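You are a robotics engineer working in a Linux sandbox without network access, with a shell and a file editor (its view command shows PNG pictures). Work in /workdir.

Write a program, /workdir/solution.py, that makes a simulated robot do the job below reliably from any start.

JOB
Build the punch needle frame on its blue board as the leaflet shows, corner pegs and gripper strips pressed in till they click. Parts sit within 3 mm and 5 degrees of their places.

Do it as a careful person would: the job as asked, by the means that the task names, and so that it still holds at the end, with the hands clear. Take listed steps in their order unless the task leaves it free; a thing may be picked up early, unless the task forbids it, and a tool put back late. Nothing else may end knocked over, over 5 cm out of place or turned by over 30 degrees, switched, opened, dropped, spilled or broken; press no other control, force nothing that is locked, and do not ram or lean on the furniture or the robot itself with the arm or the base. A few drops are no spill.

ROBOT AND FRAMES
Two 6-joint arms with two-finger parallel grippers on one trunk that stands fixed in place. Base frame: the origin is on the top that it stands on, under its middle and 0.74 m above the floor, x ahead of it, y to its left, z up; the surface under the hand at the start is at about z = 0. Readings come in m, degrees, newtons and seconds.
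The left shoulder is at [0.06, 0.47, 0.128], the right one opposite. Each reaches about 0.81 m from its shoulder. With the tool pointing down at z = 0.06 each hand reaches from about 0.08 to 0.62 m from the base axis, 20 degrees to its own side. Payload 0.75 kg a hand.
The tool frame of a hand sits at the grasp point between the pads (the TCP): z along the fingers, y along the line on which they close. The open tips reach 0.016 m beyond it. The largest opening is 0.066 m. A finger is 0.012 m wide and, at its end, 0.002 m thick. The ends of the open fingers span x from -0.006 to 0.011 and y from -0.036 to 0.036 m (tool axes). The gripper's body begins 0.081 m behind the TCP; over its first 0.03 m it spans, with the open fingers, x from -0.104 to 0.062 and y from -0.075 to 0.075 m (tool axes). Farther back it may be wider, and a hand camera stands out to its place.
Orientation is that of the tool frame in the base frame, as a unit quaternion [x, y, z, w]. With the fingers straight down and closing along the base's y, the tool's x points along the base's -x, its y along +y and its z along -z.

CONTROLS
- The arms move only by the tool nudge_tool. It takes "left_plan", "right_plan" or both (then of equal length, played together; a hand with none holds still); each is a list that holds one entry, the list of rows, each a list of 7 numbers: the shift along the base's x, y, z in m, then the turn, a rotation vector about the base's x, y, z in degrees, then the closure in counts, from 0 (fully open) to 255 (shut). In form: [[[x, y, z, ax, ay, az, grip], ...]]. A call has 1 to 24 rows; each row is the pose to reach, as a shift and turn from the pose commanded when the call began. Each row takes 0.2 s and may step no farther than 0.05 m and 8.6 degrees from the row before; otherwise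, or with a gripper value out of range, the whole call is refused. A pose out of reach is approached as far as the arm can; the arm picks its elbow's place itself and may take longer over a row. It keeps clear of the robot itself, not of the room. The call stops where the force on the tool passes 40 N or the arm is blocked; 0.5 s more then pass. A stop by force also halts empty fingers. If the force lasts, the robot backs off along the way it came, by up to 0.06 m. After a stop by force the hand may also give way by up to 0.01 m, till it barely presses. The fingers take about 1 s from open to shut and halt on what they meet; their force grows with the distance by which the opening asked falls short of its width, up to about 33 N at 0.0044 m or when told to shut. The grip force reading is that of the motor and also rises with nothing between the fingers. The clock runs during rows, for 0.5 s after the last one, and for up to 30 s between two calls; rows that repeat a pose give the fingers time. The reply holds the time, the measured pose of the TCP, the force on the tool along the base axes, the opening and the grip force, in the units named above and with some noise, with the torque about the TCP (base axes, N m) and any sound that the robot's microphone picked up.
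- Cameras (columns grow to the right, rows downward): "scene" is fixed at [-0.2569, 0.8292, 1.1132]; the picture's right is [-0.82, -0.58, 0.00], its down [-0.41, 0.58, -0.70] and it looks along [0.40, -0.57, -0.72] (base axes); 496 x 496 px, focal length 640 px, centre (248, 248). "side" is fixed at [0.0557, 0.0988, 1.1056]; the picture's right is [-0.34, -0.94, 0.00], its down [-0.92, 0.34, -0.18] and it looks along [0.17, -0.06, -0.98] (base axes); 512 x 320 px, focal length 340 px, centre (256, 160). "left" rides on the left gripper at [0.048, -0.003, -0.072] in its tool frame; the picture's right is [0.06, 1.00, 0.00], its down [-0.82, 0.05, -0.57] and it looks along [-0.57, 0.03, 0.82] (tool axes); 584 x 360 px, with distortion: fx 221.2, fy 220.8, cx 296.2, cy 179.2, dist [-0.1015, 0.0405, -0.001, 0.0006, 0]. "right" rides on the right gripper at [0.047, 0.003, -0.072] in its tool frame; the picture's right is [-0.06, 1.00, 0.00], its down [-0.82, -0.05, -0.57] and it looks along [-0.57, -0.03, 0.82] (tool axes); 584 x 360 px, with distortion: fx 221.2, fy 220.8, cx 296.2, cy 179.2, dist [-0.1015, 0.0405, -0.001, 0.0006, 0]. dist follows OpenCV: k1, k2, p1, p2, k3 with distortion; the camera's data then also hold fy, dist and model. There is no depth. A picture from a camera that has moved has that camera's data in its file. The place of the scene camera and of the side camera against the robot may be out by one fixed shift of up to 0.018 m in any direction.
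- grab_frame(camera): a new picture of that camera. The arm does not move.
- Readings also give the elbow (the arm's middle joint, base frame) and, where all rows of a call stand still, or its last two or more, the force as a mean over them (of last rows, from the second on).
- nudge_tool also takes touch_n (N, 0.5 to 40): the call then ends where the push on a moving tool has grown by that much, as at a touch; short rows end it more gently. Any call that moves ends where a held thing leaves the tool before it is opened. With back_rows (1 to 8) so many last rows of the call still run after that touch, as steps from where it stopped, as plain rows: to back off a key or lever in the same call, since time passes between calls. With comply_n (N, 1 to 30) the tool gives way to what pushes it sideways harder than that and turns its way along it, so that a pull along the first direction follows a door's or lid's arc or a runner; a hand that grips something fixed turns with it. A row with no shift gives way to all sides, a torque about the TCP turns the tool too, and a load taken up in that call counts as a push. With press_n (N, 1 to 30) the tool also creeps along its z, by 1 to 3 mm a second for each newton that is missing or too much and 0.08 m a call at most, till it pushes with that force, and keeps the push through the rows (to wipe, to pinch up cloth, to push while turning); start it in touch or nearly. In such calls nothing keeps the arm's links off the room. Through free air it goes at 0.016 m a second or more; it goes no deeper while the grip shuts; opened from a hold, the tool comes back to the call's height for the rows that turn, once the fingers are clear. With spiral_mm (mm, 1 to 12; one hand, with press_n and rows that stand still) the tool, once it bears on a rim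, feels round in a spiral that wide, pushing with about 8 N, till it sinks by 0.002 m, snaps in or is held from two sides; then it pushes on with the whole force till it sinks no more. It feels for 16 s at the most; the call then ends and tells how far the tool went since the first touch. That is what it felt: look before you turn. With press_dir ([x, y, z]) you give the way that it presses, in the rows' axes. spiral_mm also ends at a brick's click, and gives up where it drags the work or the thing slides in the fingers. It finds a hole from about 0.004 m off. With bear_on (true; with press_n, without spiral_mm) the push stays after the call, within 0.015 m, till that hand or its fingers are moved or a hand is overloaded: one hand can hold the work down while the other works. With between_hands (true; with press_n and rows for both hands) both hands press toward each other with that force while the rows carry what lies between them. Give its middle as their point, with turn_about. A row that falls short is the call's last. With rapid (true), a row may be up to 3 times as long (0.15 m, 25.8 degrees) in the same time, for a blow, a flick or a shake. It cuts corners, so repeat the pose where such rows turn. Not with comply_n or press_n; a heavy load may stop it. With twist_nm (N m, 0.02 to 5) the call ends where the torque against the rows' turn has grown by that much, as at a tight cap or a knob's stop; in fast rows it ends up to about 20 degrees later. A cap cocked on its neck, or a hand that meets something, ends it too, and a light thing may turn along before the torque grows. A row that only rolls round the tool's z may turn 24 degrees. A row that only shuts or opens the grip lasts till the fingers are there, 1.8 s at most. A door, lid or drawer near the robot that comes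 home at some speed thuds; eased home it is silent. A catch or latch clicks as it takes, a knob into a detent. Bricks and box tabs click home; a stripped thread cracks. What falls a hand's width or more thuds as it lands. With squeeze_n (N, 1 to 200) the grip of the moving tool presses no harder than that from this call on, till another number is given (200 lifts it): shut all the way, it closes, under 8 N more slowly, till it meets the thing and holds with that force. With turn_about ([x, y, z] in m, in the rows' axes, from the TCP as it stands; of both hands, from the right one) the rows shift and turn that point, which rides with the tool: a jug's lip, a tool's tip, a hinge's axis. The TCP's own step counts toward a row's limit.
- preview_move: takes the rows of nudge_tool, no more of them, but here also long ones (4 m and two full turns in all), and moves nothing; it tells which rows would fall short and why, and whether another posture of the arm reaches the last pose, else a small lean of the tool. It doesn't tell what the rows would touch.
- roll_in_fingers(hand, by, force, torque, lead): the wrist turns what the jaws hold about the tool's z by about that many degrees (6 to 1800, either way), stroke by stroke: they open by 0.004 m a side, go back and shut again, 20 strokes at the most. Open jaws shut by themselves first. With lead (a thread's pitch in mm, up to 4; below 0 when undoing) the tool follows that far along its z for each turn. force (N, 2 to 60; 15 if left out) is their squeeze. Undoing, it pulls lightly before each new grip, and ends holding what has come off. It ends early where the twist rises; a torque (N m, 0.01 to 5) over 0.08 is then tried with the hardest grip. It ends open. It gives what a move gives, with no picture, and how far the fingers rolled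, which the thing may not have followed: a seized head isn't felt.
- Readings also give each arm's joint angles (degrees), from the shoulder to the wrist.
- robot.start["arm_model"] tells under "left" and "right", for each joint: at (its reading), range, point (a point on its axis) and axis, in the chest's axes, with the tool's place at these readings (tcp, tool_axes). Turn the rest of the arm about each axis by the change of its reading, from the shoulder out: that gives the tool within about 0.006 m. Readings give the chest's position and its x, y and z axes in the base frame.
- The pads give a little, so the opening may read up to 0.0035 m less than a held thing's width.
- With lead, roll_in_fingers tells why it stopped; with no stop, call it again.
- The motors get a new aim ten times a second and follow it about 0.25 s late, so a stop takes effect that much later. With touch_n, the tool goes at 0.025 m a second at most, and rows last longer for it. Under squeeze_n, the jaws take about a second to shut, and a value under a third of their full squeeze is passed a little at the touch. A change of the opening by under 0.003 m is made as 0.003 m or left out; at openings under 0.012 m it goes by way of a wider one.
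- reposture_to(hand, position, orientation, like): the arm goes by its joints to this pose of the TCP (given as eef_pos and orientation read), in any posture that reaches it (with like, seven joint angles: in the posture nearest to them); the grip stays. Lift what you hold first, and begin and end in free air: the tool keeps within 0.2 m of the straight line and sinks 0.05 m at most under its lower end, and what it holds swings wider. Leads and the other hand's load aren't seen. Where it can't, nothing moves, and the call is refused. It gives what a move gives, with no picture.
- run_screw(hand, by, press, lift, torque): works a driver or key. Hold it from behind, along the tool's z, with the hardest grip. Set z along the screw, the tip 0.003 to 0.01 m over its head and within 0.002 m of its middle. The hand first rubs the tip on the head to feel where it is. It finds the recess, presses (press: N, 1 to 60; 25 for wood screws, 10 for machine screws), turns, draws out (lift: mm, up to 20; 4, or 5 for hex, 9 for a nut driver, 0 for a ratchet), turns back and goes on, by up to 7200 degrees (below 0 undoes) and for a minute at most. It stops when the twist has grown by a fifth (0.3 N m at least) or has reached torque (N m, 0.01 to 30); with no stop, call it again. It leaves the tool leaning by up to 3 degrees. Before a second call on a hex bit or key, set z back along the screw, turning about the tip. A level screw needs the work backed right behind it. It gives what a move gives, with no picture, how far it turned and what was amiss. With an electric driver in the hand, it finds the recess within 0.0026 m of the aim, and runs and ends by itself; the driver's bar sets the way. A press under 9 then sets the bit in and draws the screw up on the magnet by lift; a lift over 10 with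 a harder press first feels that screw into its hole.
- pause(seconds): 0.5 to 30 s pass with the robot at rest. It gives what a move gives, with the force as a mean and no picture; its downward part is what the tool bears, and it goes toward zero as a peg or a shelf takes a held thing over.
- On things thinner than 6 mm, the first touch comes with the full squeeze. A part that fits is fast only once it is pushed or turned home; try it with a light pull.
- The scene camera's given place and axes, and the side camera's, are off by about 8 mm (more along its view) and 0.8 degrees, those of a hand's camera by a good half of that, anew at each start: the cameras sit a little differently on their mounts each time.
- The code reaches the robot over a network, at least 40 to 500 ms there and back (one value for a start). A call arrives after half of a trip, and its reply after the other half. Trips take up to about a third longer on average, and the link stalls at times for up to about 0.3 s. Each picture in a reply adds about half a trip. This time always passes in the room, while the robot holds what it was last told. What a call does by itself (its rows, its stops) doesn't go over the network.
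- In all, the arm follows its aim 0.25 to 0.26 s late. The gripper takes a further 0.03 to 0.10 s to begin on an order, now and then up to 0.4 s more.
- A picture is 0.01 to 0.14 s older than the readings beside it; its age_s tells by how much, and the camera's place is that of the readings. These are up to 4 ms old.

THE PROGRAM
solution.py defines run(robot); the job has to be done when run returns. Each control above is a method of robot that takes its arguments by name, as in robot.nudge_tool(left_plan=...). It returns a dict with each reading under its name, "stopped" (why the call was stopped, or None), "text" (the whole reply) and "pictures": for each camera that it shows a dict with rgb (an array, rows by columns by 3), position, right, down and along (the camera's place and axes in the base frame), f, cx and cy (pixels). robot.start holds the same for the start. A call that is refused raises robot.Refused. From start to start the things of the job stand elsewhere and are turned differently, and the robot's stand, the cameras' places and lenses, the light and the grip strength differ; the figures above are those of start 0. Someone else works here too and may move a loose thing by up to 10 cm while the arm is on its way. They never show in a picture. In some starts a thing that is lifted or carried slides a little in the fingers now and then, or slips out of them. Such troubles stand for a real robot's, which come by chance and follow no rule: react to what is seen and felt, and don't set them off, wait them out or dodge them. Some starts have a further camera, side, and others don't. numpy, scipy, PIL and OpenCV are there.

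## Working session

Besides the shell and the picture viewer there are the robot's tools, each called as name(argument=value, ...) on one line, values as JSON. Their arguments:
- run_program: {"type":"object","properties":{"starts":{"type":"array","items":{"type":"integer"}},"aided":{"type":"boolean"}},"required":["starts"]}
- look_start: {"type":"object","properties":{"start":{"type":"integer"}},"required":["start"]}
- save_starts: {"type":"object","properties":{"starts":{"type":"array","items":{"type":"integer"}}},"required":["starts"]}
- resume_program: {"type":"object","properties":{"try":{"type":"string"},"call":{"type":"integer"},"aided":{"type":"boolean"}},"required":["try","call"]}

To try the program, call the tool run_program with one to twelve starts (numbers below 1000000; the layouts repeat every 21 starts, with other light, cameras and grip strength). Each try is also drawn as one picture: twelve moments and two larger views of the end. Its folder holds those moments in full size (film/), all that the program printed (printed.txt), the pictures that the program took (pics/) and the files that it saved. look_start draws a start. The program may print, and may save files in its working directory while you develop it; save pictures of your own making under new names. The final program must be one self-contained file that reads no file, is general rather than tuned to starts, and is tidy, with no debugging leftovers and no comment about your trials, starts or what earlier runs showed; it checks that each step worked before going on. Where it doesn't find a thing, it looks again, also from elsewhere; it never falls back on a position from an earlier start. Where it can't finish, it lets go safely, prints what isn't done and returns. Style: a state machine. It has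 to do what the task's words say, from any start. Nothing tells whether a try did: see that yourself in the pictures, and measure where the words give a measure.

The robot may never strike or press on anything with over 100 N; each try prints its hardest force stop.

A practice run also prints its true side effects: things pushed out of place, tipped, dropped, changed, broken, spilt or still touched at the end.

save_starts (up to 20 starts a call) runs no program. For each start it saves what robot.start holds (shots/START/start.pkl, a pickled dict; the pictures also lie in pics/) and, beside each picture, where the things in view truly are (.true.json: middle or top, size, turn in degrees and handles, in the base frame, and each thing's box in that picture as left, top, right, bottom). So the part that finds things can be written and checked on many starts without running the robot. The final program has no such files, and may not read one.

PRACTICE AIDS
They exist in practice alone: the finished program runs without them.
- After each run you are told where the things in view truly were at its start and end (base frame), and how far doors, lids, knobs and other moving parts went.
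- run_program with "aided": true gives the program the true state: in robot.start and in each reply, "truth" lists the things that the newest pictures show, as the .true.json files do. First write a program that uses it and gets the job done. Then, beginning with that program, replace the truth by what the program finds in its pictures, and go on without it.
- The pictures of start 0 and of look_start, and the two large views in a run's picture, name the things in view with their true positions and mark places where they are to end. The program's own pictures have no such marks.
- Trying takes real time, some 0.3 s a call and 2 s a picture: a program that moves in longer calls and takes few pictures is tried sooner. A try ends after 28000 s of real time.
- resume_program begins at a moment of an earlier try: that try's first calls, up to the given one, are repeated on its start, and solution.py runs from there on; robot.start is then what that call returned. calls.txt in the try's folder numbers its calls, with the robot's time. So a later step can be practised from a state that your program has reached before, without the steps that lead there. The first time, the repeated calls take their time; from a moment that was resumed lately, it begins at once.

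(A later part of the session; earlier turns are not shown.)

run_program(starts=[1000,1001,1002,1003,1004,1005,1006,1007,1008,1009,1010], aided=false)

```text
start 1000: the program ran to its end; ended at 1705 s after 1109 calls; force stops 0; side effects: none; picture: runs/049_start1000/film.png
truly, at the start (base frame, m): long frame bar middle [0.2, 0.34, 0.02], turned -105.0 degrees; short frame bar middle [0.307, 0.285, 0.02], turned -90.0 degrees; short frame bar middle [0.398, 0.311, 0.02], turned 64.0 degrees; long gripper strip middle [0.217, -0.24, 0.015], turned -90.0 degrees; long gripper strip middle [0.275, -0.24, 0.015], turned -90.0 degrees; short gripper strip middle [0.341, -0.254, 0.015], turned -80.0 degrees; short gripper strip middle [0.452, -0.265, 0.015], turned -166.0 degrees; corner peg middle [0.145, -0.243, 0.009], turned 37.0 degrees; corner peg middle [0.181, -0.249, 0.017], turned -94.0 degrees; corner peg middle [0.347, -0.429, 0.011], turned -123.0 degrees; corner peg middle [0.407, -0.427, 0.017], turned -124.0 degrees; long frame bar middle [0.331, 0.034, 0.02], turned -130.0 degrees; frame kit board middle [0.317, 0.005, 0.016], turned -90.0 degrees; frame leaflet middle [0.595, 0.021, 0.133], turned -91.0 degrees; cream napkin middle [0.327, -0.542, 0.022], its own corners [[0.408, -0.472, 0.001], [0.369, -0.593, 0.001], [0.342, -0.657, 0.001], [0.297, -0.487, 0.045]], 24% lying open
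truly, at the end (base frame, m): long frame bar middle [0.223, 0.175, 0.02], turned 90.0 degrees; short frame bar middle [0.303, 0.275, 0.02], turned 0.0 degrees; short frame bar middle [0.302, 0.075, 0.02], turned -180.0 degrees; long gripper strip middle [0.223, 0.175, 0.035], turned -90.0 degrees; long gripper strip middle [0.383, 0.175, 0.035], turned 90.0 degrees; short gripper strip middle [0.303, 0.275, 0.035], turned 0.0 degrees; short gripper strip middle [0.302, 0.075, 0.035], turned -180.0 degrees; corner peg middle [0.382, 0.075, 0.029], turned -63.0 degrees; corner peg middle [0.383, 0.275, 0.029], turned 33.0 degrees; corner peg middle [0.223, 0.275, 0.029], turned -159.0 degrees; corner peg middle [0.223, 0.075, 0.029], turned -147.0 degrees; long frame bar middle [0.383, 0.175, 0.02], turned -90.0 degrees; cream napkin middle [0.327, -0.542, 0.022], its own corners [[0.408, -0.472, 0.001], [0.369, -0.593, 0.001], [0.342, -0.657, 0.001], [0.297, -0.487, 0.045]], 24% lying open; yellow t-shirt middle [0.286, 0.58, 0.032], its own corners (two of the hem, then the upper outer ends) [[0.29, 0.501, 0.001], [0.282, 0.573, 0.001], [0.384, 0.629, 0.001], [0.209, 0.525, 0.001]], the middle of its top edge [0.308, 0.664, 0.005], 20% lying open; frame kit board middle [0.317, 0.005, 0.016], turned -90.0 degrees
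The frame is built.

start 1001: the program ran to its end; ended at 1570 s after 1040 calls; force stops 0; side effects: none; picture: runs/049_start1001/film.png
truly, at the start (base frame, m): long frame bar middle [0.217, 0.427, 0.02], turned 81.0 degrees; short frame bar middle [0.307, 0.385, 0.02], turned -90.0 degrees; short frame bar middle [0.451, 0.431, 0.02], turned -141.0 degrees; long gripper strip middle [0.12, -0.203, 0.012], turned 150.0 degrees; long gripper strip middle [0.248, -0.151, 0.015], turned 123.0 degrees; short gripper strip middle [0.333, -0.14, 0.015], turned -90.0 degrees; short gripper strip middle [0.376, -0.194, 0.015], turned 81.0 degrees; corner peg middle [0.129, -0.314, 0.009], turned -162.0 degrees; corner peg middle [0.134, -0.122, 0.009], turned -68.0 degrees; corner peg middle [0.4, -0.314, 0.017], turned 22.0 degrees; corner peg middle [0.297, -0.318, 0.017], turned -89.0 degrees; long frame bar middle [0.343, 0.083, 0.02], turned -87.0 degrees; frame kit board middle [0.317, 0.105, 0.016], turned -90.0 degrees; frame leaflet middle [0.599, 0.093, 0.133], turned -92.0 degrees; cream napkin middle [0.327, -0.442, 0.022], its own corners [[0.408, -0.372, 0.001], [0.369, -0.493, 0.001], [0.342, -0.557, 0.001], [0.297, -0.387, 0.045]], 24% lying open
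truly, at the end (base frame, m): long frame bar middle [0.377, 0.137, 0.02], turned 90.0 degrees; short frame bar middle [0.297, 0.236, 0.02], turned 0.0 degrees; short frame bar middle [0.297, 0.036, 0.02], turned 0.0 degrees; long gripper strip middle [0.377, 0.137, 0.035], turned -90.0 degrees; long gripper strip middle [0.217, 0.136, 0.035], turned 90.0 degrees; short gripper strip middle [0.297, 0.236, 0.035], turned 0.0 degrees; short gripper strip middle [0.297, 0.036, 0.035], turned 0.0 degrees; corner peg middle [0.217, 0.236, 0.029], turned 180.0 degrees; corner peg middle [0.217, 0.036, 0.029], turned -151.0 degrees; corner peg middle [0.377, 0.037, 0.029], turned -27.0 degrees; corner peg middle [0.377, 0.237, 0.029], turned 58.0 degrees; long frame bar middle [0.217, 0.136, 0.02], turned 90.0 degrees; cream napkin middle [0.327, -0.442, 0.022], its own corners [[0.408, -0.372, 0.001], [0.369, -0.493, 0.001], [0.342, -0.557, 0.001], [0.297, -0.387, 0.045]], 24% lying open; yellow t-shirt middle [0.286, 0.68, 0.032], its own corners (two of the hem, then the upper outer ends) [[0.29, 0.601, 0.001], [0.282, 0.673, 0.001], [0.384, 0.729, 0.001], [0.209, 0.625, 0.001]], the middle of its top edge [0.308, 0.764, 0.005], 20% lying open; frame kit board middle [0.317, 0.105, 0.016], turned -90.0 degrees
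Setback: the long strip slipped out of the right hand.
The frame is built.

start 1002: the program ran to its end; ended at 1690 s after 984 calls; force stops 0; side effects: none; picture: runs/049_start1002/film.png
truly, at the start (base frame, m): long frame bar middle [0.225, 0.328, 0.02], turned -87.0 degrees; short frame bar middle [0.307, 0.385, 0.02], turned -90.0 degrees; short frame bar middle [0.413, 0.396, 0.02], turned -103.0 degrees; long gripper strip middle [0.158, -0.125, 0.014], turned -15.0 degrees; long gripper strip middle [0.275, -0.14, 0.015], turned -90.0 degrees; short gripper strip middle [0.301, -0.005, 0.015], turned 153.0 degrees; short gripper strip middle [0.459, -0.18, 0.015], turned -84.0 degrees; corner peg middle [0.121, -0.22, 0.009], turned 131.0 degrees; corner peg middle [0.258, -0.352, 0.009], turned 111.0 degrees; corner peg middle [0.389, -0.225, 0.017], turned 176.0 degrees; corner peg middle [0.337, -0.233, 0.017], turned 77.0 degrees; long frame bar middle [0.327, 0.105, 0.02], turned -14.0 degrees; frame kit board middle [0.317, 0.105, 0.016], turned -90.0 degrees; frame leaflet middle [0.587, 0.037, 0.133], turned -90.0 degrees; cream napkin middle [0.327, -0.442, 0.022], its own corners [[0.408, -0.372, 0.001], [0.369, -0.493, 0.001], [0.342, -0.557, 0.001], [0.296, -0.387, 0.046]], 24% lying open
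truly, at the end (base frame, m): long frame bar middle [0.217, 0.135, 0.02], turned 91.0 degrees; short frame bar middle [0.296, 0.236, 0.02], turned 1.0 degrees; short frame bar middle [0.299, 0.036, 0.02], turned 1.0 degrees; long gripper strip middle [0.217, 0.135, 0.035], turned -89.0 degrees; long gripper strip middle [0.377, 0.138, 0.035], turned -89.0 degrees; short gripper strip middle [0.296, 0.236, 0.035], turned 1.0 degrees; short gripper strip middle [0.299, 0.036, 0.035], turned 1.0 degrees; corner peg middle [0.219, 0.035, 0.029], turned -121.0 degrees; corner peg middle [0.379, 0.038, 0.029], turned 118.0 degrees; corner peg middle [0.376, 0.238, 0.029], turned 31.0 degrees; corner peg middle [0.216, 0.235, 0.029], turned -180.0 degrees; long frame bar middle [0.377, 0.138, 0.02], turned -89.0 degrees; cream napkin middle [0.327, -0.442, 0.022], its own corners [[0.408, -0.372, 0.001], [0.369, -0.493, 0.001], [0.342, -0.557, 0.001], [0.297, -0.387, 0.046]], 24% lying open; yellow t-shirt middle [0.286, 0.68, 0.032], its own corners (two of the hem, then the upper outer ends) [[0.29, 0.601, 0.001], [0.282, 0.673, 0.001], [0.384, 0.729, 0.001], [0.209, 0.625, 0.001]], the middle of its top edge [0.308, 0.764, 0.005], 20% lying open; frame kit board middle [0.317, 0.105, 0.016], turned -90.0 degrees
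The frame is built.

start 1003: the program ran to its end; ended at 1544 s after 1046 calls; force stops 0; side effects: none; picture: runs/049_start1003/film.png
truly, at the start (base frame, m): long frame bar middle [0.128, 0.179, 0.017], turned 127.0 degrees; short frame bar middle [0.307, 0.185, 0.02], turned -90.0 degrees; short frame bar middle [0.393, 0.228, 0.02], turned 76.0 degrees; long gripper strip middle [0.231, -0.359, 0.015], turned -84.0 degrees; long gripper strip middle [0.275, -0.34, 0.015], turned -90.0 degrees; short gripper strip middle [0.255, -0.186, 0.015], turned -140.0 degrees; short gripper strip middle [0.436, -0.542, 0.007], turned -2.0 degrees; corner peg middle [0.207, -0.505, 0.017], turned 152.0 degrees; corner peg middle [0.153, -0.34, 0.009], turned -126.0 degrees; corner peg middle [0.291, -0.528, 0.012], turned -84.0 degrees; corner peg middle [0.439, -0.375, 0.017], turned -138.0 degrees; long frame bar middle [0.375, -0.06, 0.02], turned -88.0 degrees; yellow t-shirt middle [0.286, 0.48, 0.032], its own corners (two of the hem, then the upper outer ends) [[0.29, 0.401, 0.001], [0.282, 0.473, 0.001], [0.384, 0.529, 0.001], [0.209, 0.425, 0.001]], the middle of its top edge [0.308, 0.564, 0.005], 20% lying open; frame kit board middle [0.317, -0.095, 0.016], turned -90.0 degrees; cream napkin middle [0.327, -0.642, 0.022], its own corners [[0.408, -0.572, 0.001], [0.369, -0.693, 0.001], [0.342, -0.757, 0.001], [0.296, -0.587, 0.046]], 24% lying open; frame leaflet middle [0.6, -0.138, 0.133], turned -92.0 degrees
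truly, at the end (base frame, m): long frame bar middle [0.217, 0.169, 0.02], turned 90.0 degrees; short frame bar middle [0.297, 0.27, 0.02], turned 0.0 degrees; short frame bar middle [0.297, 0.069, 0.02], turned -180.0 degrees; long gripper strip middle [0.217, 0.169, 0.035], turned 90.0 degrees; long gripper strip middle [0.377, 0.17, 0.035], turned -90.0 degrees; short gripper strip middle [0.297, 0.069, 0.035], turned -180.0 degrees; short gripper strip middle [0.297, 0.27, 0.035], turned 0.0 degrees; corner peg middle [0.217, 0.269, 0.029], turned 63.0 degrees; corner peg middle [0.218, 0.069, 0.029], turned -152.0 degrees; corner peg middle [0.377, 0.27, 0.029], turned 60.0 degrees; corner peg middle [0.377, 0.07, 0.029], turned -57.0 degrees; long frame bar middle [0.377, 0.17, 0.02], turned -90.0 degrees; yellow t-shirt middle [0.286, 0.48, 0.032], its own corners (two of the hem, then the upper outer ends) [[0.29, 0.401, 0.001], [0.282, 0.473, 0.001], [0.384, 0.529, 0.001], [0.209, 0.425, 0.001]], the middle of its top edge [0.308, 0.564, 0.005], 20% lying open; cream napkin middle [0.327, -0.642, 0.022], its own corners [[0.408, -0.572, 0.001], [0.369, -0.693, 0.001], [0.342, -0.757, 0.001], [0.297, -0.587, 0.046]], 24% lying open; frame kit board middle [0.317, -0.095, 0.016], turned -90.0 degrees; frame leaflet middle [0.6, -0.138, 0.133], turned -92.0 degrees
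The frame is built.

start 1004: the program ran to its end; ended at 1390 s after 912 calls; force stops 0; side effects: none; picture: runs/049_start1004/film.png
truly, at the start (base frame, m): long frame bar middle [0.232, 0.395, 0.02], turned -90.0 degrees; short frame bar middle [0.286, 0.308, 0.02], turned 91.0 degrees; short frame bar middle [0.408, 0.456, 0.02], turned 75.0 degrees; long gripper strip middle [0.122, -0.152, 0.012], turned 5.0 degrees; long gripper strip middle [0.279, -0.128, 0.015], turned -90.0 degrees; short gripper strip middle [0.186, 0.007, 0.015], turned 110.0 degrees; short gripper strip middle [0.391, -0.14, 0.015], turned -90.0 degrees; corner peg middle [0.15, -0.282, 0.009], turned -127.0 degrees; corner peg middle [0.151, -0.313, 0.009], turned 127.0 degrees; corner peg middle [0.431, -0.235, 0.017], turned 20.0 degrees; corner peg middle [0.437, -0.184, 0.017], turned -97.0 degrees; long frame bar middle [0.419, 0.112, 0.02], turned -78.0 degrees; frame kit board middle [0.317, 0.105, 0.016], turned -90.0 degrees; frame leaflet middle [0.622, 0.112, 0.133], turned -91.0 degrees; cream napkin middle [0.327, -0.442, 0.022], its own corners [[0.408, -0.372, 0.001], [0.369, -0.493, 0.001], [0.342, -0.557, 0.001], [0.297, -0.387, 0.045]], 24% lying open
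truly, at the end (base frame, m): long frame bar middle [0.217, 0.191, 0.02], turned -90.0 degrees; short frame bar middle [0.296, 0.291, 0.02], turned 180.0 degrees; short frame bar middle [0.298, 0.091, 0.02], turned 180.0 degrees; long gripper strip middle [0.217, 0.191, 0.035], turned -90.0 degrees; long gripper strip middle [0.377, 0.191, 0.035], turned 90.0 degrees; short gripper strip middle [0.296, 0.291, 0.035], turned 0.0 degrees; short gripper strip middle [0.298, 0.091, 0.035], turned 180.0 degrees; corner peg middle [0.376, 0.291, 0.029], turned 29.0 degrees; corner peg middle [0.377, 0.091, 0.029], turned -27.0 degrees; corner peg middle [0.216, 0.291, 0.029], turned 93.0 degrees; corner peg middle [0.217, 0.091, 0.029], turned -147.0 degrees; long frame bar middle [0.377, 0.191, 0.02], turned -90.0 degrees; cream napkin middle [0.327, -0.442, 0.022], its own corners [[0.408, -0.372, 0.001], [0.369, -0.493, 0.001], [0.342, -0.557, 0.001], [0.297, -0.387, 0.045]], 24% lying open; yellow t-shirt middle [0.286, 0.68, 0.032], its own corners (two of the hem, then the upper outer ends) [[0.29, 0.601, 0.001], [0.282, 0.673, 0.001], [0.384, 0.729, 0.001], [0.209, 0.625, 0.001]], the middle of its top edge [0.308, 0.764, 0.005], 20% lying open; frame kit board middle [0.317, 0.105, 0.016], turned -90.0 degrees
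The frame is built.

start 1005: the program ran to its end; ended at 1625 s after 1078 calls; force stops 0; side effects: none; picture: runs/049_start1005/film.png
truly, at the start (base frame, m): long frame bar middle [0.232, 0.395, 0.02], turned -90.0 degrees; short frame bar middle [0.307, 0.385, 0.02], turned -90.0 degrees; short frame bar middle [0.435, 0.443, 0.02], turned 121.0 degrees; long gripper strip middle [0.217, -0.14, 0.015], turned -90.0 degrees; long gripper strip middle [0.275, -0.14, 0.015], turned -90.0 degrees; short gripper strip middle [0.333, -0.14, 0.015], turned -90.0 degrees; short gripper strip middle [0.412, -0.172, 0.015], turned -160.0 degrees; corner peg middle [0.18, -0.301, 0.017], turned 125.0 degrees; corner peg middle [0.181, -0.149, 0.017], turned 60.0 degrees; corner peg middle [0.329, -0.223, 0.017], turned 62.0 degrees; corner peg middle [0.439, -0.255, 0.017], turned 106.0 degrees; long frame bar middle [0.338, 0.056, 0.02], turned 33.0 degrees; frame kit board middle [0.317, 0.105, 0.016], turned -90.0 degrees; frame leaflet middle [0.593, 0.053, 0.133], turned -88.0 degrees; cream napkin middle [0.327, -0.442, 0.022], its own corners [[0.408, -0.372, 0.001], [0.369, -0.493, 0.001], [0.342, -0.557, 0.001], [0.297, -0.387, 0.045]], 24% lying open
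truly, at the end (base frame, m): long frame bar middle [0.216, 0.138, 0.02], turned 90.0 degrees; short frame bar middle [0.296, 0.238, 0.02], turned 0.0 degrees; short frame bar middle [0.297, 0.038, 0.02], turned -180.0 degrees; long gripper strip middle [0.376, 0.139, 0.035], turned 90.0 degrees; long gripper strip middle [0.216, 0.138, 0.035], turned -90.0 degrees; short gripper strip middle [0.296, 0.238, 0.035], turned -180.0 degrees; short gripper strip middle [0.297, 0.038, 0.035], turned -180.0 degrees; corner peg middle [0.376, 0.239, 0.029], turned 30.0 degrees; corner peg middle [0.216, 0.238, 0.029], turned -179.0 degrees; corner peg middle [0.217, 0.038, 0.029], turned -148.0 degrees; corner peg middle [0.377, 0.039, 0.029], turned -60.0 degrees; long frame bar middle [0.376, 0.139, 0.02], turned 90.0 degrees; cream napkin middle [0.327, -0.442, 0.022], its own corners [[0.408, -0.372, 0.001], [0.369, -0.493, 0.001], [0.342, -0.557, 0.001], [0.297, -0.387, 0.045]], 24% lying open; yellow t-shirt middle [0.286, 0.68, 0.032], its own corners (two of the hem, then the upper outer ends) [[0.29, 0.601, 0.001], [0.282, 0.673, 0.001], [0.384, 0.729, 0.001], [0.209, 0.625, 0.001]], the middle of its top edge [0.308, 0.764, 0.005], 20% lying open; frame kit board middle [0.317, 0.105, 0.016], turned -90.0 degrees
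Setback: the short bar is not where it was.
Setback: the short bar is not where it was.
The frame is built.

start 1006: the program ran to its end; ended at 1951 s after 1094 calls; force stops 0; side effects: none; picture: runs/049_start1006/film.png
truly, at the start (base frame, m): long frame bar middle [0.231, 0.332, 0.02], turned -93.0 degrees; short frame bar middle [0.307, 0.285, 0.02], turned -90.0 degrees; short frame bar middle [0.424, 0.358, 0.02], turned -49.0 degrees; long gripper strip middle [0.16, -0.303, 0.014], turned 15.0 degrees; long gripper strip middle [0.275, -0.26, 0.015], turned -90.0 degrees; short gripper strip middle [0.162, -0.152, 0.013], turned -55.0 degrees; short gripper strip middle [0.464, -0.276, 0.015], turned -59.0 degrees; corner peg middle [0.154, -0.364, 0.007], turned -170.0 degrees; corner peg middle [0.273, -0.43, 0.017], turned 19.0 degrees; corner peg middle [0.384, -0.22, 0.017], turned 173.0 degrees; corner peg middle [0.447, -0.414, 0.017], turned 117.0 degrees; long frame bar middle [0.338, 0.033, 0.02], turned 19.0 degrees; frame kit board middle [0.317, 0.005, 0.016], turned -90.0 degrees; frame leaflet middle [0.598, 0.008, 0.133], turned -93.0 degrees; cream napkin middle [0.327, -0.542, 0.022], its own corners [[0.408, -0.472, 0.001], [0.369, -0.593, 0.001], [0.342, -0.657, 0.001], [0.297, -0.487, 0.045]], 24% lying open
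truly, at the end (base frame, m): long frame bar middle [0.214, 0.172, 0.02], turned -89.0 degrees; short frame bar middle [0.293, 0.272, 0.02], turned 0.0 degrees; short frame bar middle [0.295, 0.072, 0.02], turned 0.0 degrees; long gripper strip middle [0.374, 0.173, 0.035], turned -89.0 degrees; long gripper strip middle [0.214, 0.172, 0.035], turned -90.0 degrees; short gripper strip middle [0.293, 0.272, 0.035], turned 0.0 degrees; short gripper strip middle [0.295, 0.072, 0.035], turned 0.0 degrees; corner peg middle [0.213, 0.272, 0.029], turned 153.0 degrees; corner peg middle [0.215, 0.072, 0.029], turned -117.0 degrees; corner peg middle [0.375, 0.073, 0.029], turned -27.0 degrees; corner peg middle [0.373, 0.273, 0.029], turned 30.0 degrees; long frame bar middle [0.374, 0.173, 0.02], turned 91.0 degrees; cream napkin middle [0.327, -0.542, 0.022], its own corners [[0.408, -0.472, 0.001], [0.369, -0.593, 0.001], [0.342, -0.657, 0.001], [0.297, -0.487, 0.045]], 24% lying open; yellow t-shirt middle [0.286, 0.58, 0.032], its own corners (two of the hem, then the upper outer ends) [[0.29, 0.501, 0.001], [0.282, 0.573, 0.001], [0.384, 0.629, 0.001], [0.209, 0.525, 0.001]], the middle of its top edge [0.308, 0.664, 0.005], 20% lying open; frame kit board middle [0.317, 0.005, 0.016], turned -90.0 degrees
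Setback: the peg is not where it was.
The frame is built.

start 1007: the program ran to its end; ended at 1601 s after 1116 calls; force stops 0; side effects: none; picture: runs/049_start1007/film.png
truly, at the start (base frame, m): long frame bar middle [0.136, 0.231, 0.018], turned 30.0 degrees; short frame bar middle [0.307, 0.285, 0.02], turned -90.0 degrees; short frame bar middle [0.403, 0.359, 0.02], turned -84.0 degrees; long gripper strip middle [0.217, -0.24, 0.015], turned -90.0 degrees; long gripper strip middle [0.275, -0.24, 0.015], turned -90.0 degrees; short gripper strip middle [0.267, -0.104, 0.015], turned 135.0 degrees; short gripper strip middle [0.391, -0.24, 0.015], turned -90.0 degrees; corner peg middle [0.139, -0.297, 0.009], turned -77.0 degrees; corner peg middle [0.147, -0.25, 0.009], turned 28.0 degrees; corner peg middle [0.391, -0.45, 0.009], turned -102.0 degrees; corner peg middle [0.453, -0.288, 0.017], turned 170.0 degrees; long frame bar middle [0.387, 0.005, 0.02], turned -90.0 degrees; frame kit board middle [0.317, 0.005, 0.016], turned -90.0 degrees; frame leaflet middle [0.618, -0.044, 0.133], turned -85.0 degrees; cream napkin middle [0.327, -0.542, 0.022], its own corners [[0.408, -0.472, 0.001], [0.369, -0.593, 0.001], [0.342, -0.657, 0.001], [0.296, -0.487, 0.046]], 24% lying open
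truly, at the end (base frame, m): long frame bar middle [0.213, 0.173, 0.02], turned 90.0 degrees; short frame bar middle [0.293, 0.274, 0.02], turned 0.0 degrees; short frame bar middle [0.293, 0.073, 0.02], turned -180.0 degrees; long gripper strip middle [0.213, 0.173, 0.035], turned -90.0 degrees; long gripper strip middle [0.373, 0.174, 0.035], turned 90.0 degrees; short gripper strip middle [0.293, 0.274, 0.035], turned -180.0 degrees; short gripper strip middle [0.293, 0.073, 0.035], turned -180.0 degrees; corner peg middle [0.373, 0.274, 0.029], turned 61.0 degrees; corner peg middle [0.213, 0.073, 0.029], turned -117.0 degrees; corner peg middle [0.213, 0.273, 0.03], turned -132.0 degrees; corner peg middle [0.373, 0.074, 0.029], turned -59.0 degrees; long frame bar middle [0.373, 0.174, 0.02], turned -90.0 degrees; cream napkin middle [0.327, -0.542, 0.021], its own corners [[0.408, -0.471, 0.001], [0.369, -0.593, 0.001], [0.342, -0.657, 0.001], [0.297, -0.487, 0.045]], 24% lying open; yellow t-shirt middle [0.286, 0.58, 0.032], its own corners (two of the hem, then the upper outer ends) [[0.29, 0.501, 0.001], [0.282, 0.573, 0.001], [0.384, 0.629, 0.001], [0.209, 0.525, 0.001]], the middle of its top edge [0.308, 0.664, 0.005], 20% lying open; frame kit board middle [0.317, 0.005, 0.016], turned -90.0 degrees
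Setback: the short bar is not where it was.
The frame is built.

start 1008: the program ran to its end; ended at 1761 s after 1090 calls; force stops 0; side effects: none; picture: runs/049_start1008/film.png
truly, at the start (base frame, m): long frame bar middle [0.199, 0.273, 0.02], turned 66.0 degrees; short frame bar middle [0.307, 0.335, 0.02], turned -90.0 degrees; short frame bar middle [0.424, 0.396, 0.02], turned -98.0 degrees; long gripper strip middle [0.226, -0.211, 0.015], turned 81.0 degrees; long gripper strip middle [0.275, -0.19, 0.015], turned -90.0 degrees; short gripper strip middle [0.333, -0.19, 0.015], turned -90.0 degrees; short gripper strip middle [0.442, -0.288, 0.015], turned 76.0 degrees; corner peg middle [0.156, -0.187, 0.009], turned 137.0 degrees; corner peg middle [0.275, -0.33, 0.028], turned -90.0 degrees; corner peg middle [0.302, -0.293, 0.017], turned 84.0 degrees; corner peg middle [0.347, -0.294, 0.017], turned 165.0 degrees; long frame bar middle [0.422, 0.059, 0.02], turned -78.0 degrees; frame kit board middle [0.317, 0.055, 0.016], turned -90.0 degrees; frame leaflet middle [0.592, 0.037, 0.133], turned -92.0 degrees; cream napkin middle [0.327, -0.492, 0.022], its own corners [[0.408, -0.422, 0.001], [0.369, -0.543, 0.001], [0.342, -0.607, 0.001], [0.297, -0.437, 0.045]], 24% lying open
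truly, at the end (base frame, m): long frame bar middle [0.218, 0.151, 0.02], turned -91.0 degrees; short frame bar middle [0.3, 0.25, 0.02], turned -1.0 degrees; short frame bar middle [0.297, 0.05, 0.02], turned -1.0 degrees; long gripper strip middle [0.378, 0.149, 0.035], turned 89.0 degrees; long gripper strip middle [0.218, 0.151, 0.035], turned -91.0 degrees; short gripper strip middle [0.3, 0.25, 0.035], turned -1.0 degrees; short gripper strip middle [0.297, 0.05, 0.035], turned -1.0 degrees; corner peg middle [0.22, 0.251, 0.029], turned 178.0 degrees; corner peg middle [0.376, 0.049, 0.029], turned -124.0 degrees; corner peg middle [0.217, 0.051, 0.029], turned -124.0 degrees; corner peg middle [0.379, 0.249, 0.029], turned 48.0 degrees; long frame bar middle [0.378, 0.149, 0.02], turned -91.0 degrees; cream napkin middle [0.327, -0.492, 0.022], its own corners [[0.408, -0.422, 0.001], [0.369, -0.543, 0.001], [0.342, -0.607, 0.001], [0.297, -0.437, 0.045]], 24% lying open; yellow t-shirt middle [0.286, 0.63, 0.032], its own corners (two of the hem, then the upper outer ends) [[0.29, 0.551, 0.001], [0.282, 0.623, 0.001], [0.384, 0.679, 0.001], [0.209, 0.575, 0.001]], the middle of its top edge [0.308, 0.714, 0.005], 20% lying open; frame kit board middle [0.317, 0.055, 0.016], turned -90.0 degrees
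Setback: the long strip is not where it was.
The frame is built.

start 1009: the program ran to its end; ended at 1888 s after 1085 calls; force stops 0; side effects: none; picture: runs/049_start1009/film.png
truly, at the start (base frame, m): long frame bar middle [0.232, 0.395, 0.02], turned -90.0 degrees; short frame bar middle [0.313, 0.392, 0.02], turned 85.0 degrees; short frame bar middle [0.382, 0.385, 0.02], turned -90.0 degrees; long gripper strip middle [0.217, -0.14, 0.015], turned -90.0 degrees; long gripper strip middle [0.275, -0.14, 0.015], turned -90.0 degrees; short gripper strip middle [0.15, -0.02, 0.007], turned -100.0 degrees; short gripper strip middle [0.391, -0.14, 0.015], turned -90.0 degrees; corner peg middle [0.181, -0.136, 0.017], turned 127.0 degrees; corner peg middle [0.165, -0.181, 0.011], turned 143.0 degrees; corner peg middle [0.45, -0.25, 0.017], turned 87.0 degrees; corner peg middle [0.416, -0.308, 0.017], turned 69.0 degrees; long frame bar middle [0.327, 0.031, 0.02], turned 178.0 degrees; frame kit board middle [0.317, 0.105, 0.016], turned -90.0 degrees; frame leaflet middle [0.61, 0.107, 0.133], turned -98.0 degrees; cream napkin middle [0.327, -0.442, 0.022], its own corners [[0.408, -0.372, 0.001], [0.369, -0.493, 0.001], [0.342, -0.557, 0.001], [0.297, -0.387, 0.045]], 24% lying open; sample loom base middle [0.38, 0.111, -0.179], turned -90.0 degrees
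truly, at the end (base frame, m): long frame bar middle [0.217, 0.14, 0.02], turned -90.0 degrees; short frame bar middle [0.297, 0.04, 0.02], turned 180.0 degrees; short frame bar middle [0.298, 0.24, 0.02], turned 0.0 degrees; long gripper strip middle [0.217, 0.14, 0.035], turned -90.0 degrees; long gripper strip middle [0.377, 0.14, 0.035], turned -90.0 degrees; short gripper strip middle [0.298, 0.24, 0.035], turned -180.0 degrees; short gripper strip middle [0.297, 0.04, 0.035], turned 180.0 degrees; corner peg middle [0.217, 0.04, 0.029], turned -123.0 degrees; corner peg middle [0.217, 0.24, 0.03], turned 109.0 degrees; corner peg middle [0.377, 0.24, 0.029], turned 62.0 degrees; corner peg middle [0.377, 0.04, 0.029], turned -30.0 degrees; long frame bar middle [0.377, 0.14, 0.02], turned 90.0 degrees; cream napkin middle [0.327, -0.442, 0.022], its own corners [[0.408, -0.372, 0.001], [0.369, -0.493, 0.001], [0.342, -0.557, 0.001], [0.297, -0.387, 0.045]], 24% lying open; yellow t-shirt middle [0.286, 0.68, 0.032], its own corners (two of the hem, then the upper outer ends) [[0.29, 0.601, 0.001], [0.282, 0.673, 0.001], [0.384, 0.729, 0.001], [0.209, 0.625, 0.001]], the middle of its top edge [0.308, 0.764, 0.005], 20% lying open; frame kit board middle [0.318, 0.105, 0.016], turned -90.0 degrees
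Setback: the frame is not where it was.
The frame is built.

start 1010: the program ran to its end; ended at 1618 s after 999 calls; force stops 0; side effects: none; picture: runs/049_start1010/film.png
truly, at the start (base frame, m): long frame bar middle [0.232, 0.342, 0.02], turned 97.0 degrees; short frame bar middle [0.307, 0.385, 0.02], turned -90.0 degrees; short frame bar middle [0.415, 0.41, 0.02], turned 101.0 degrees; long gripper strip middle [0.162, -0.315, 0.014], turned 176.0 degrees; long gripper strip middle [0.176, -0.151, 0.015], turned -35.0 degrees; short gripper strip middle [0.333, -0.14, 0.015], turned -90.0 degrees; short gripper strip middle [0.456, -0.175, 0.015], turned -123.0 degrees; corner peg middle [0.199, -0.254, 0.017], turned -164.0 degrees; corner peg middle [0.137, -0.221, 0.009], turned 145.0 degrees; corner peg middle [0.381, -0.313, 0.017], turned 9.0 degrees; corner peg middle [0.31, -0.311, 0.017], turned 167.0 degrees; long frame bar middle [0.33, 0.082, 0.02], turned 76.0 degrees; frame kit board middle [0.317, 0.105, 0.016], turned -90.0 degrees; frame leaflet middle [0.605, 0.114, 0.133], turned -89.0 degrees; cream napkin middle [0.327, -0.442, 0.022], its own corners [[0.408, -0.372, 0.001], [0.369, -0.493, 0.001], [0.342, -0.557, 0.001], [0.297, -0.387, 0.045]], 24% lying open
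truly, at the end (base frame, m): long frame bar middle [0.216, 0.138, 0.02], turned 91.0 degrees; short frame bar middle [0.295, 0.238, 0.02], turned 0.0 degrees; short frame bar middle [0.297, 0.038, 0.02], turned -180.0 degrees; long gripper strip middle [0.376, 0.139, 0.035], turned 91.0 degrees; long gripper strip middle [0.216, 0.138, 0.035], turned 91.0 degrees; short gripper strip middle [0.297, 0.038, 0.035], turned -180.0 degrees; short gripper strip middle [0.295, 0.238, 0.035], turned 0.0 degrees; corner peg middle [0.215, 0.238, 0.029], turned -180.0 degrees; corner peg middle [0.375, 0.239, 0.029], turned 91.0 degrees; corner peg middle [0.217, 0.038, 0.029], turned -119.0 degrees; corner peg middle [0.377, 0.039, 0.03], turned -76.0 degrees; long frame bar middle [0.376, 0.139, 0.02], turned 91.0 degrees; cream napkin middle [0.327, -0.442, 0.022], its own corners [[0.408, -0.372, 0.001], [0.369, -0.493, 0.001], [0.342, -0.557, 0.001], [0.296, -0.387, 0.046]], 24% lying open; yellow t-shirt middle [0.286, 0.68, 0.032], its own corners (two of the hem, then the upper outer ends) [[0.29, 0.601, 0.001], [0.282, 0.673, 0.001], [0.384, 0.729, 0.001], [0.209, 0.625, 0.001]], the middle of its top edge [0.308, 0.764, 0.005], 20% lying open; frame kit board middle [0.317, 0.105, 0.016], turned -90.0 degrees
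The frame is built.
```

```bash
cd /workdir/runs && ls 049_start1001; head -5 049_start1001/calls.txt | cut -c1-250; grep -i -m3 "snap\|click\|thud" 049_start1001/calls.txt | cut -c1-250; ls 049_start1001/film; ls 049_start1001/pics | tail -8
```

```text
calls.txt
film
film.png
pics
printed.txt
solution.py
1 3.9 s nudge_tool
2 8.6 s nudge_tool
3 9.7 s pause
4 9.9 s grab_frame
5 11.9 s nudge_tool
00_0s.png
01_50s.png
02_102s.png
03_170s.png
04_266s.png
05_374s.png
06_574s.png
07_745s.png
08_916s.png
09_1130s.png
10_1322s.png
11_1570s.png
983_right.json
983_right.png
989_left.json
989_left.png
993_left.json
993_left.png
998_left.json
998_left.png
```

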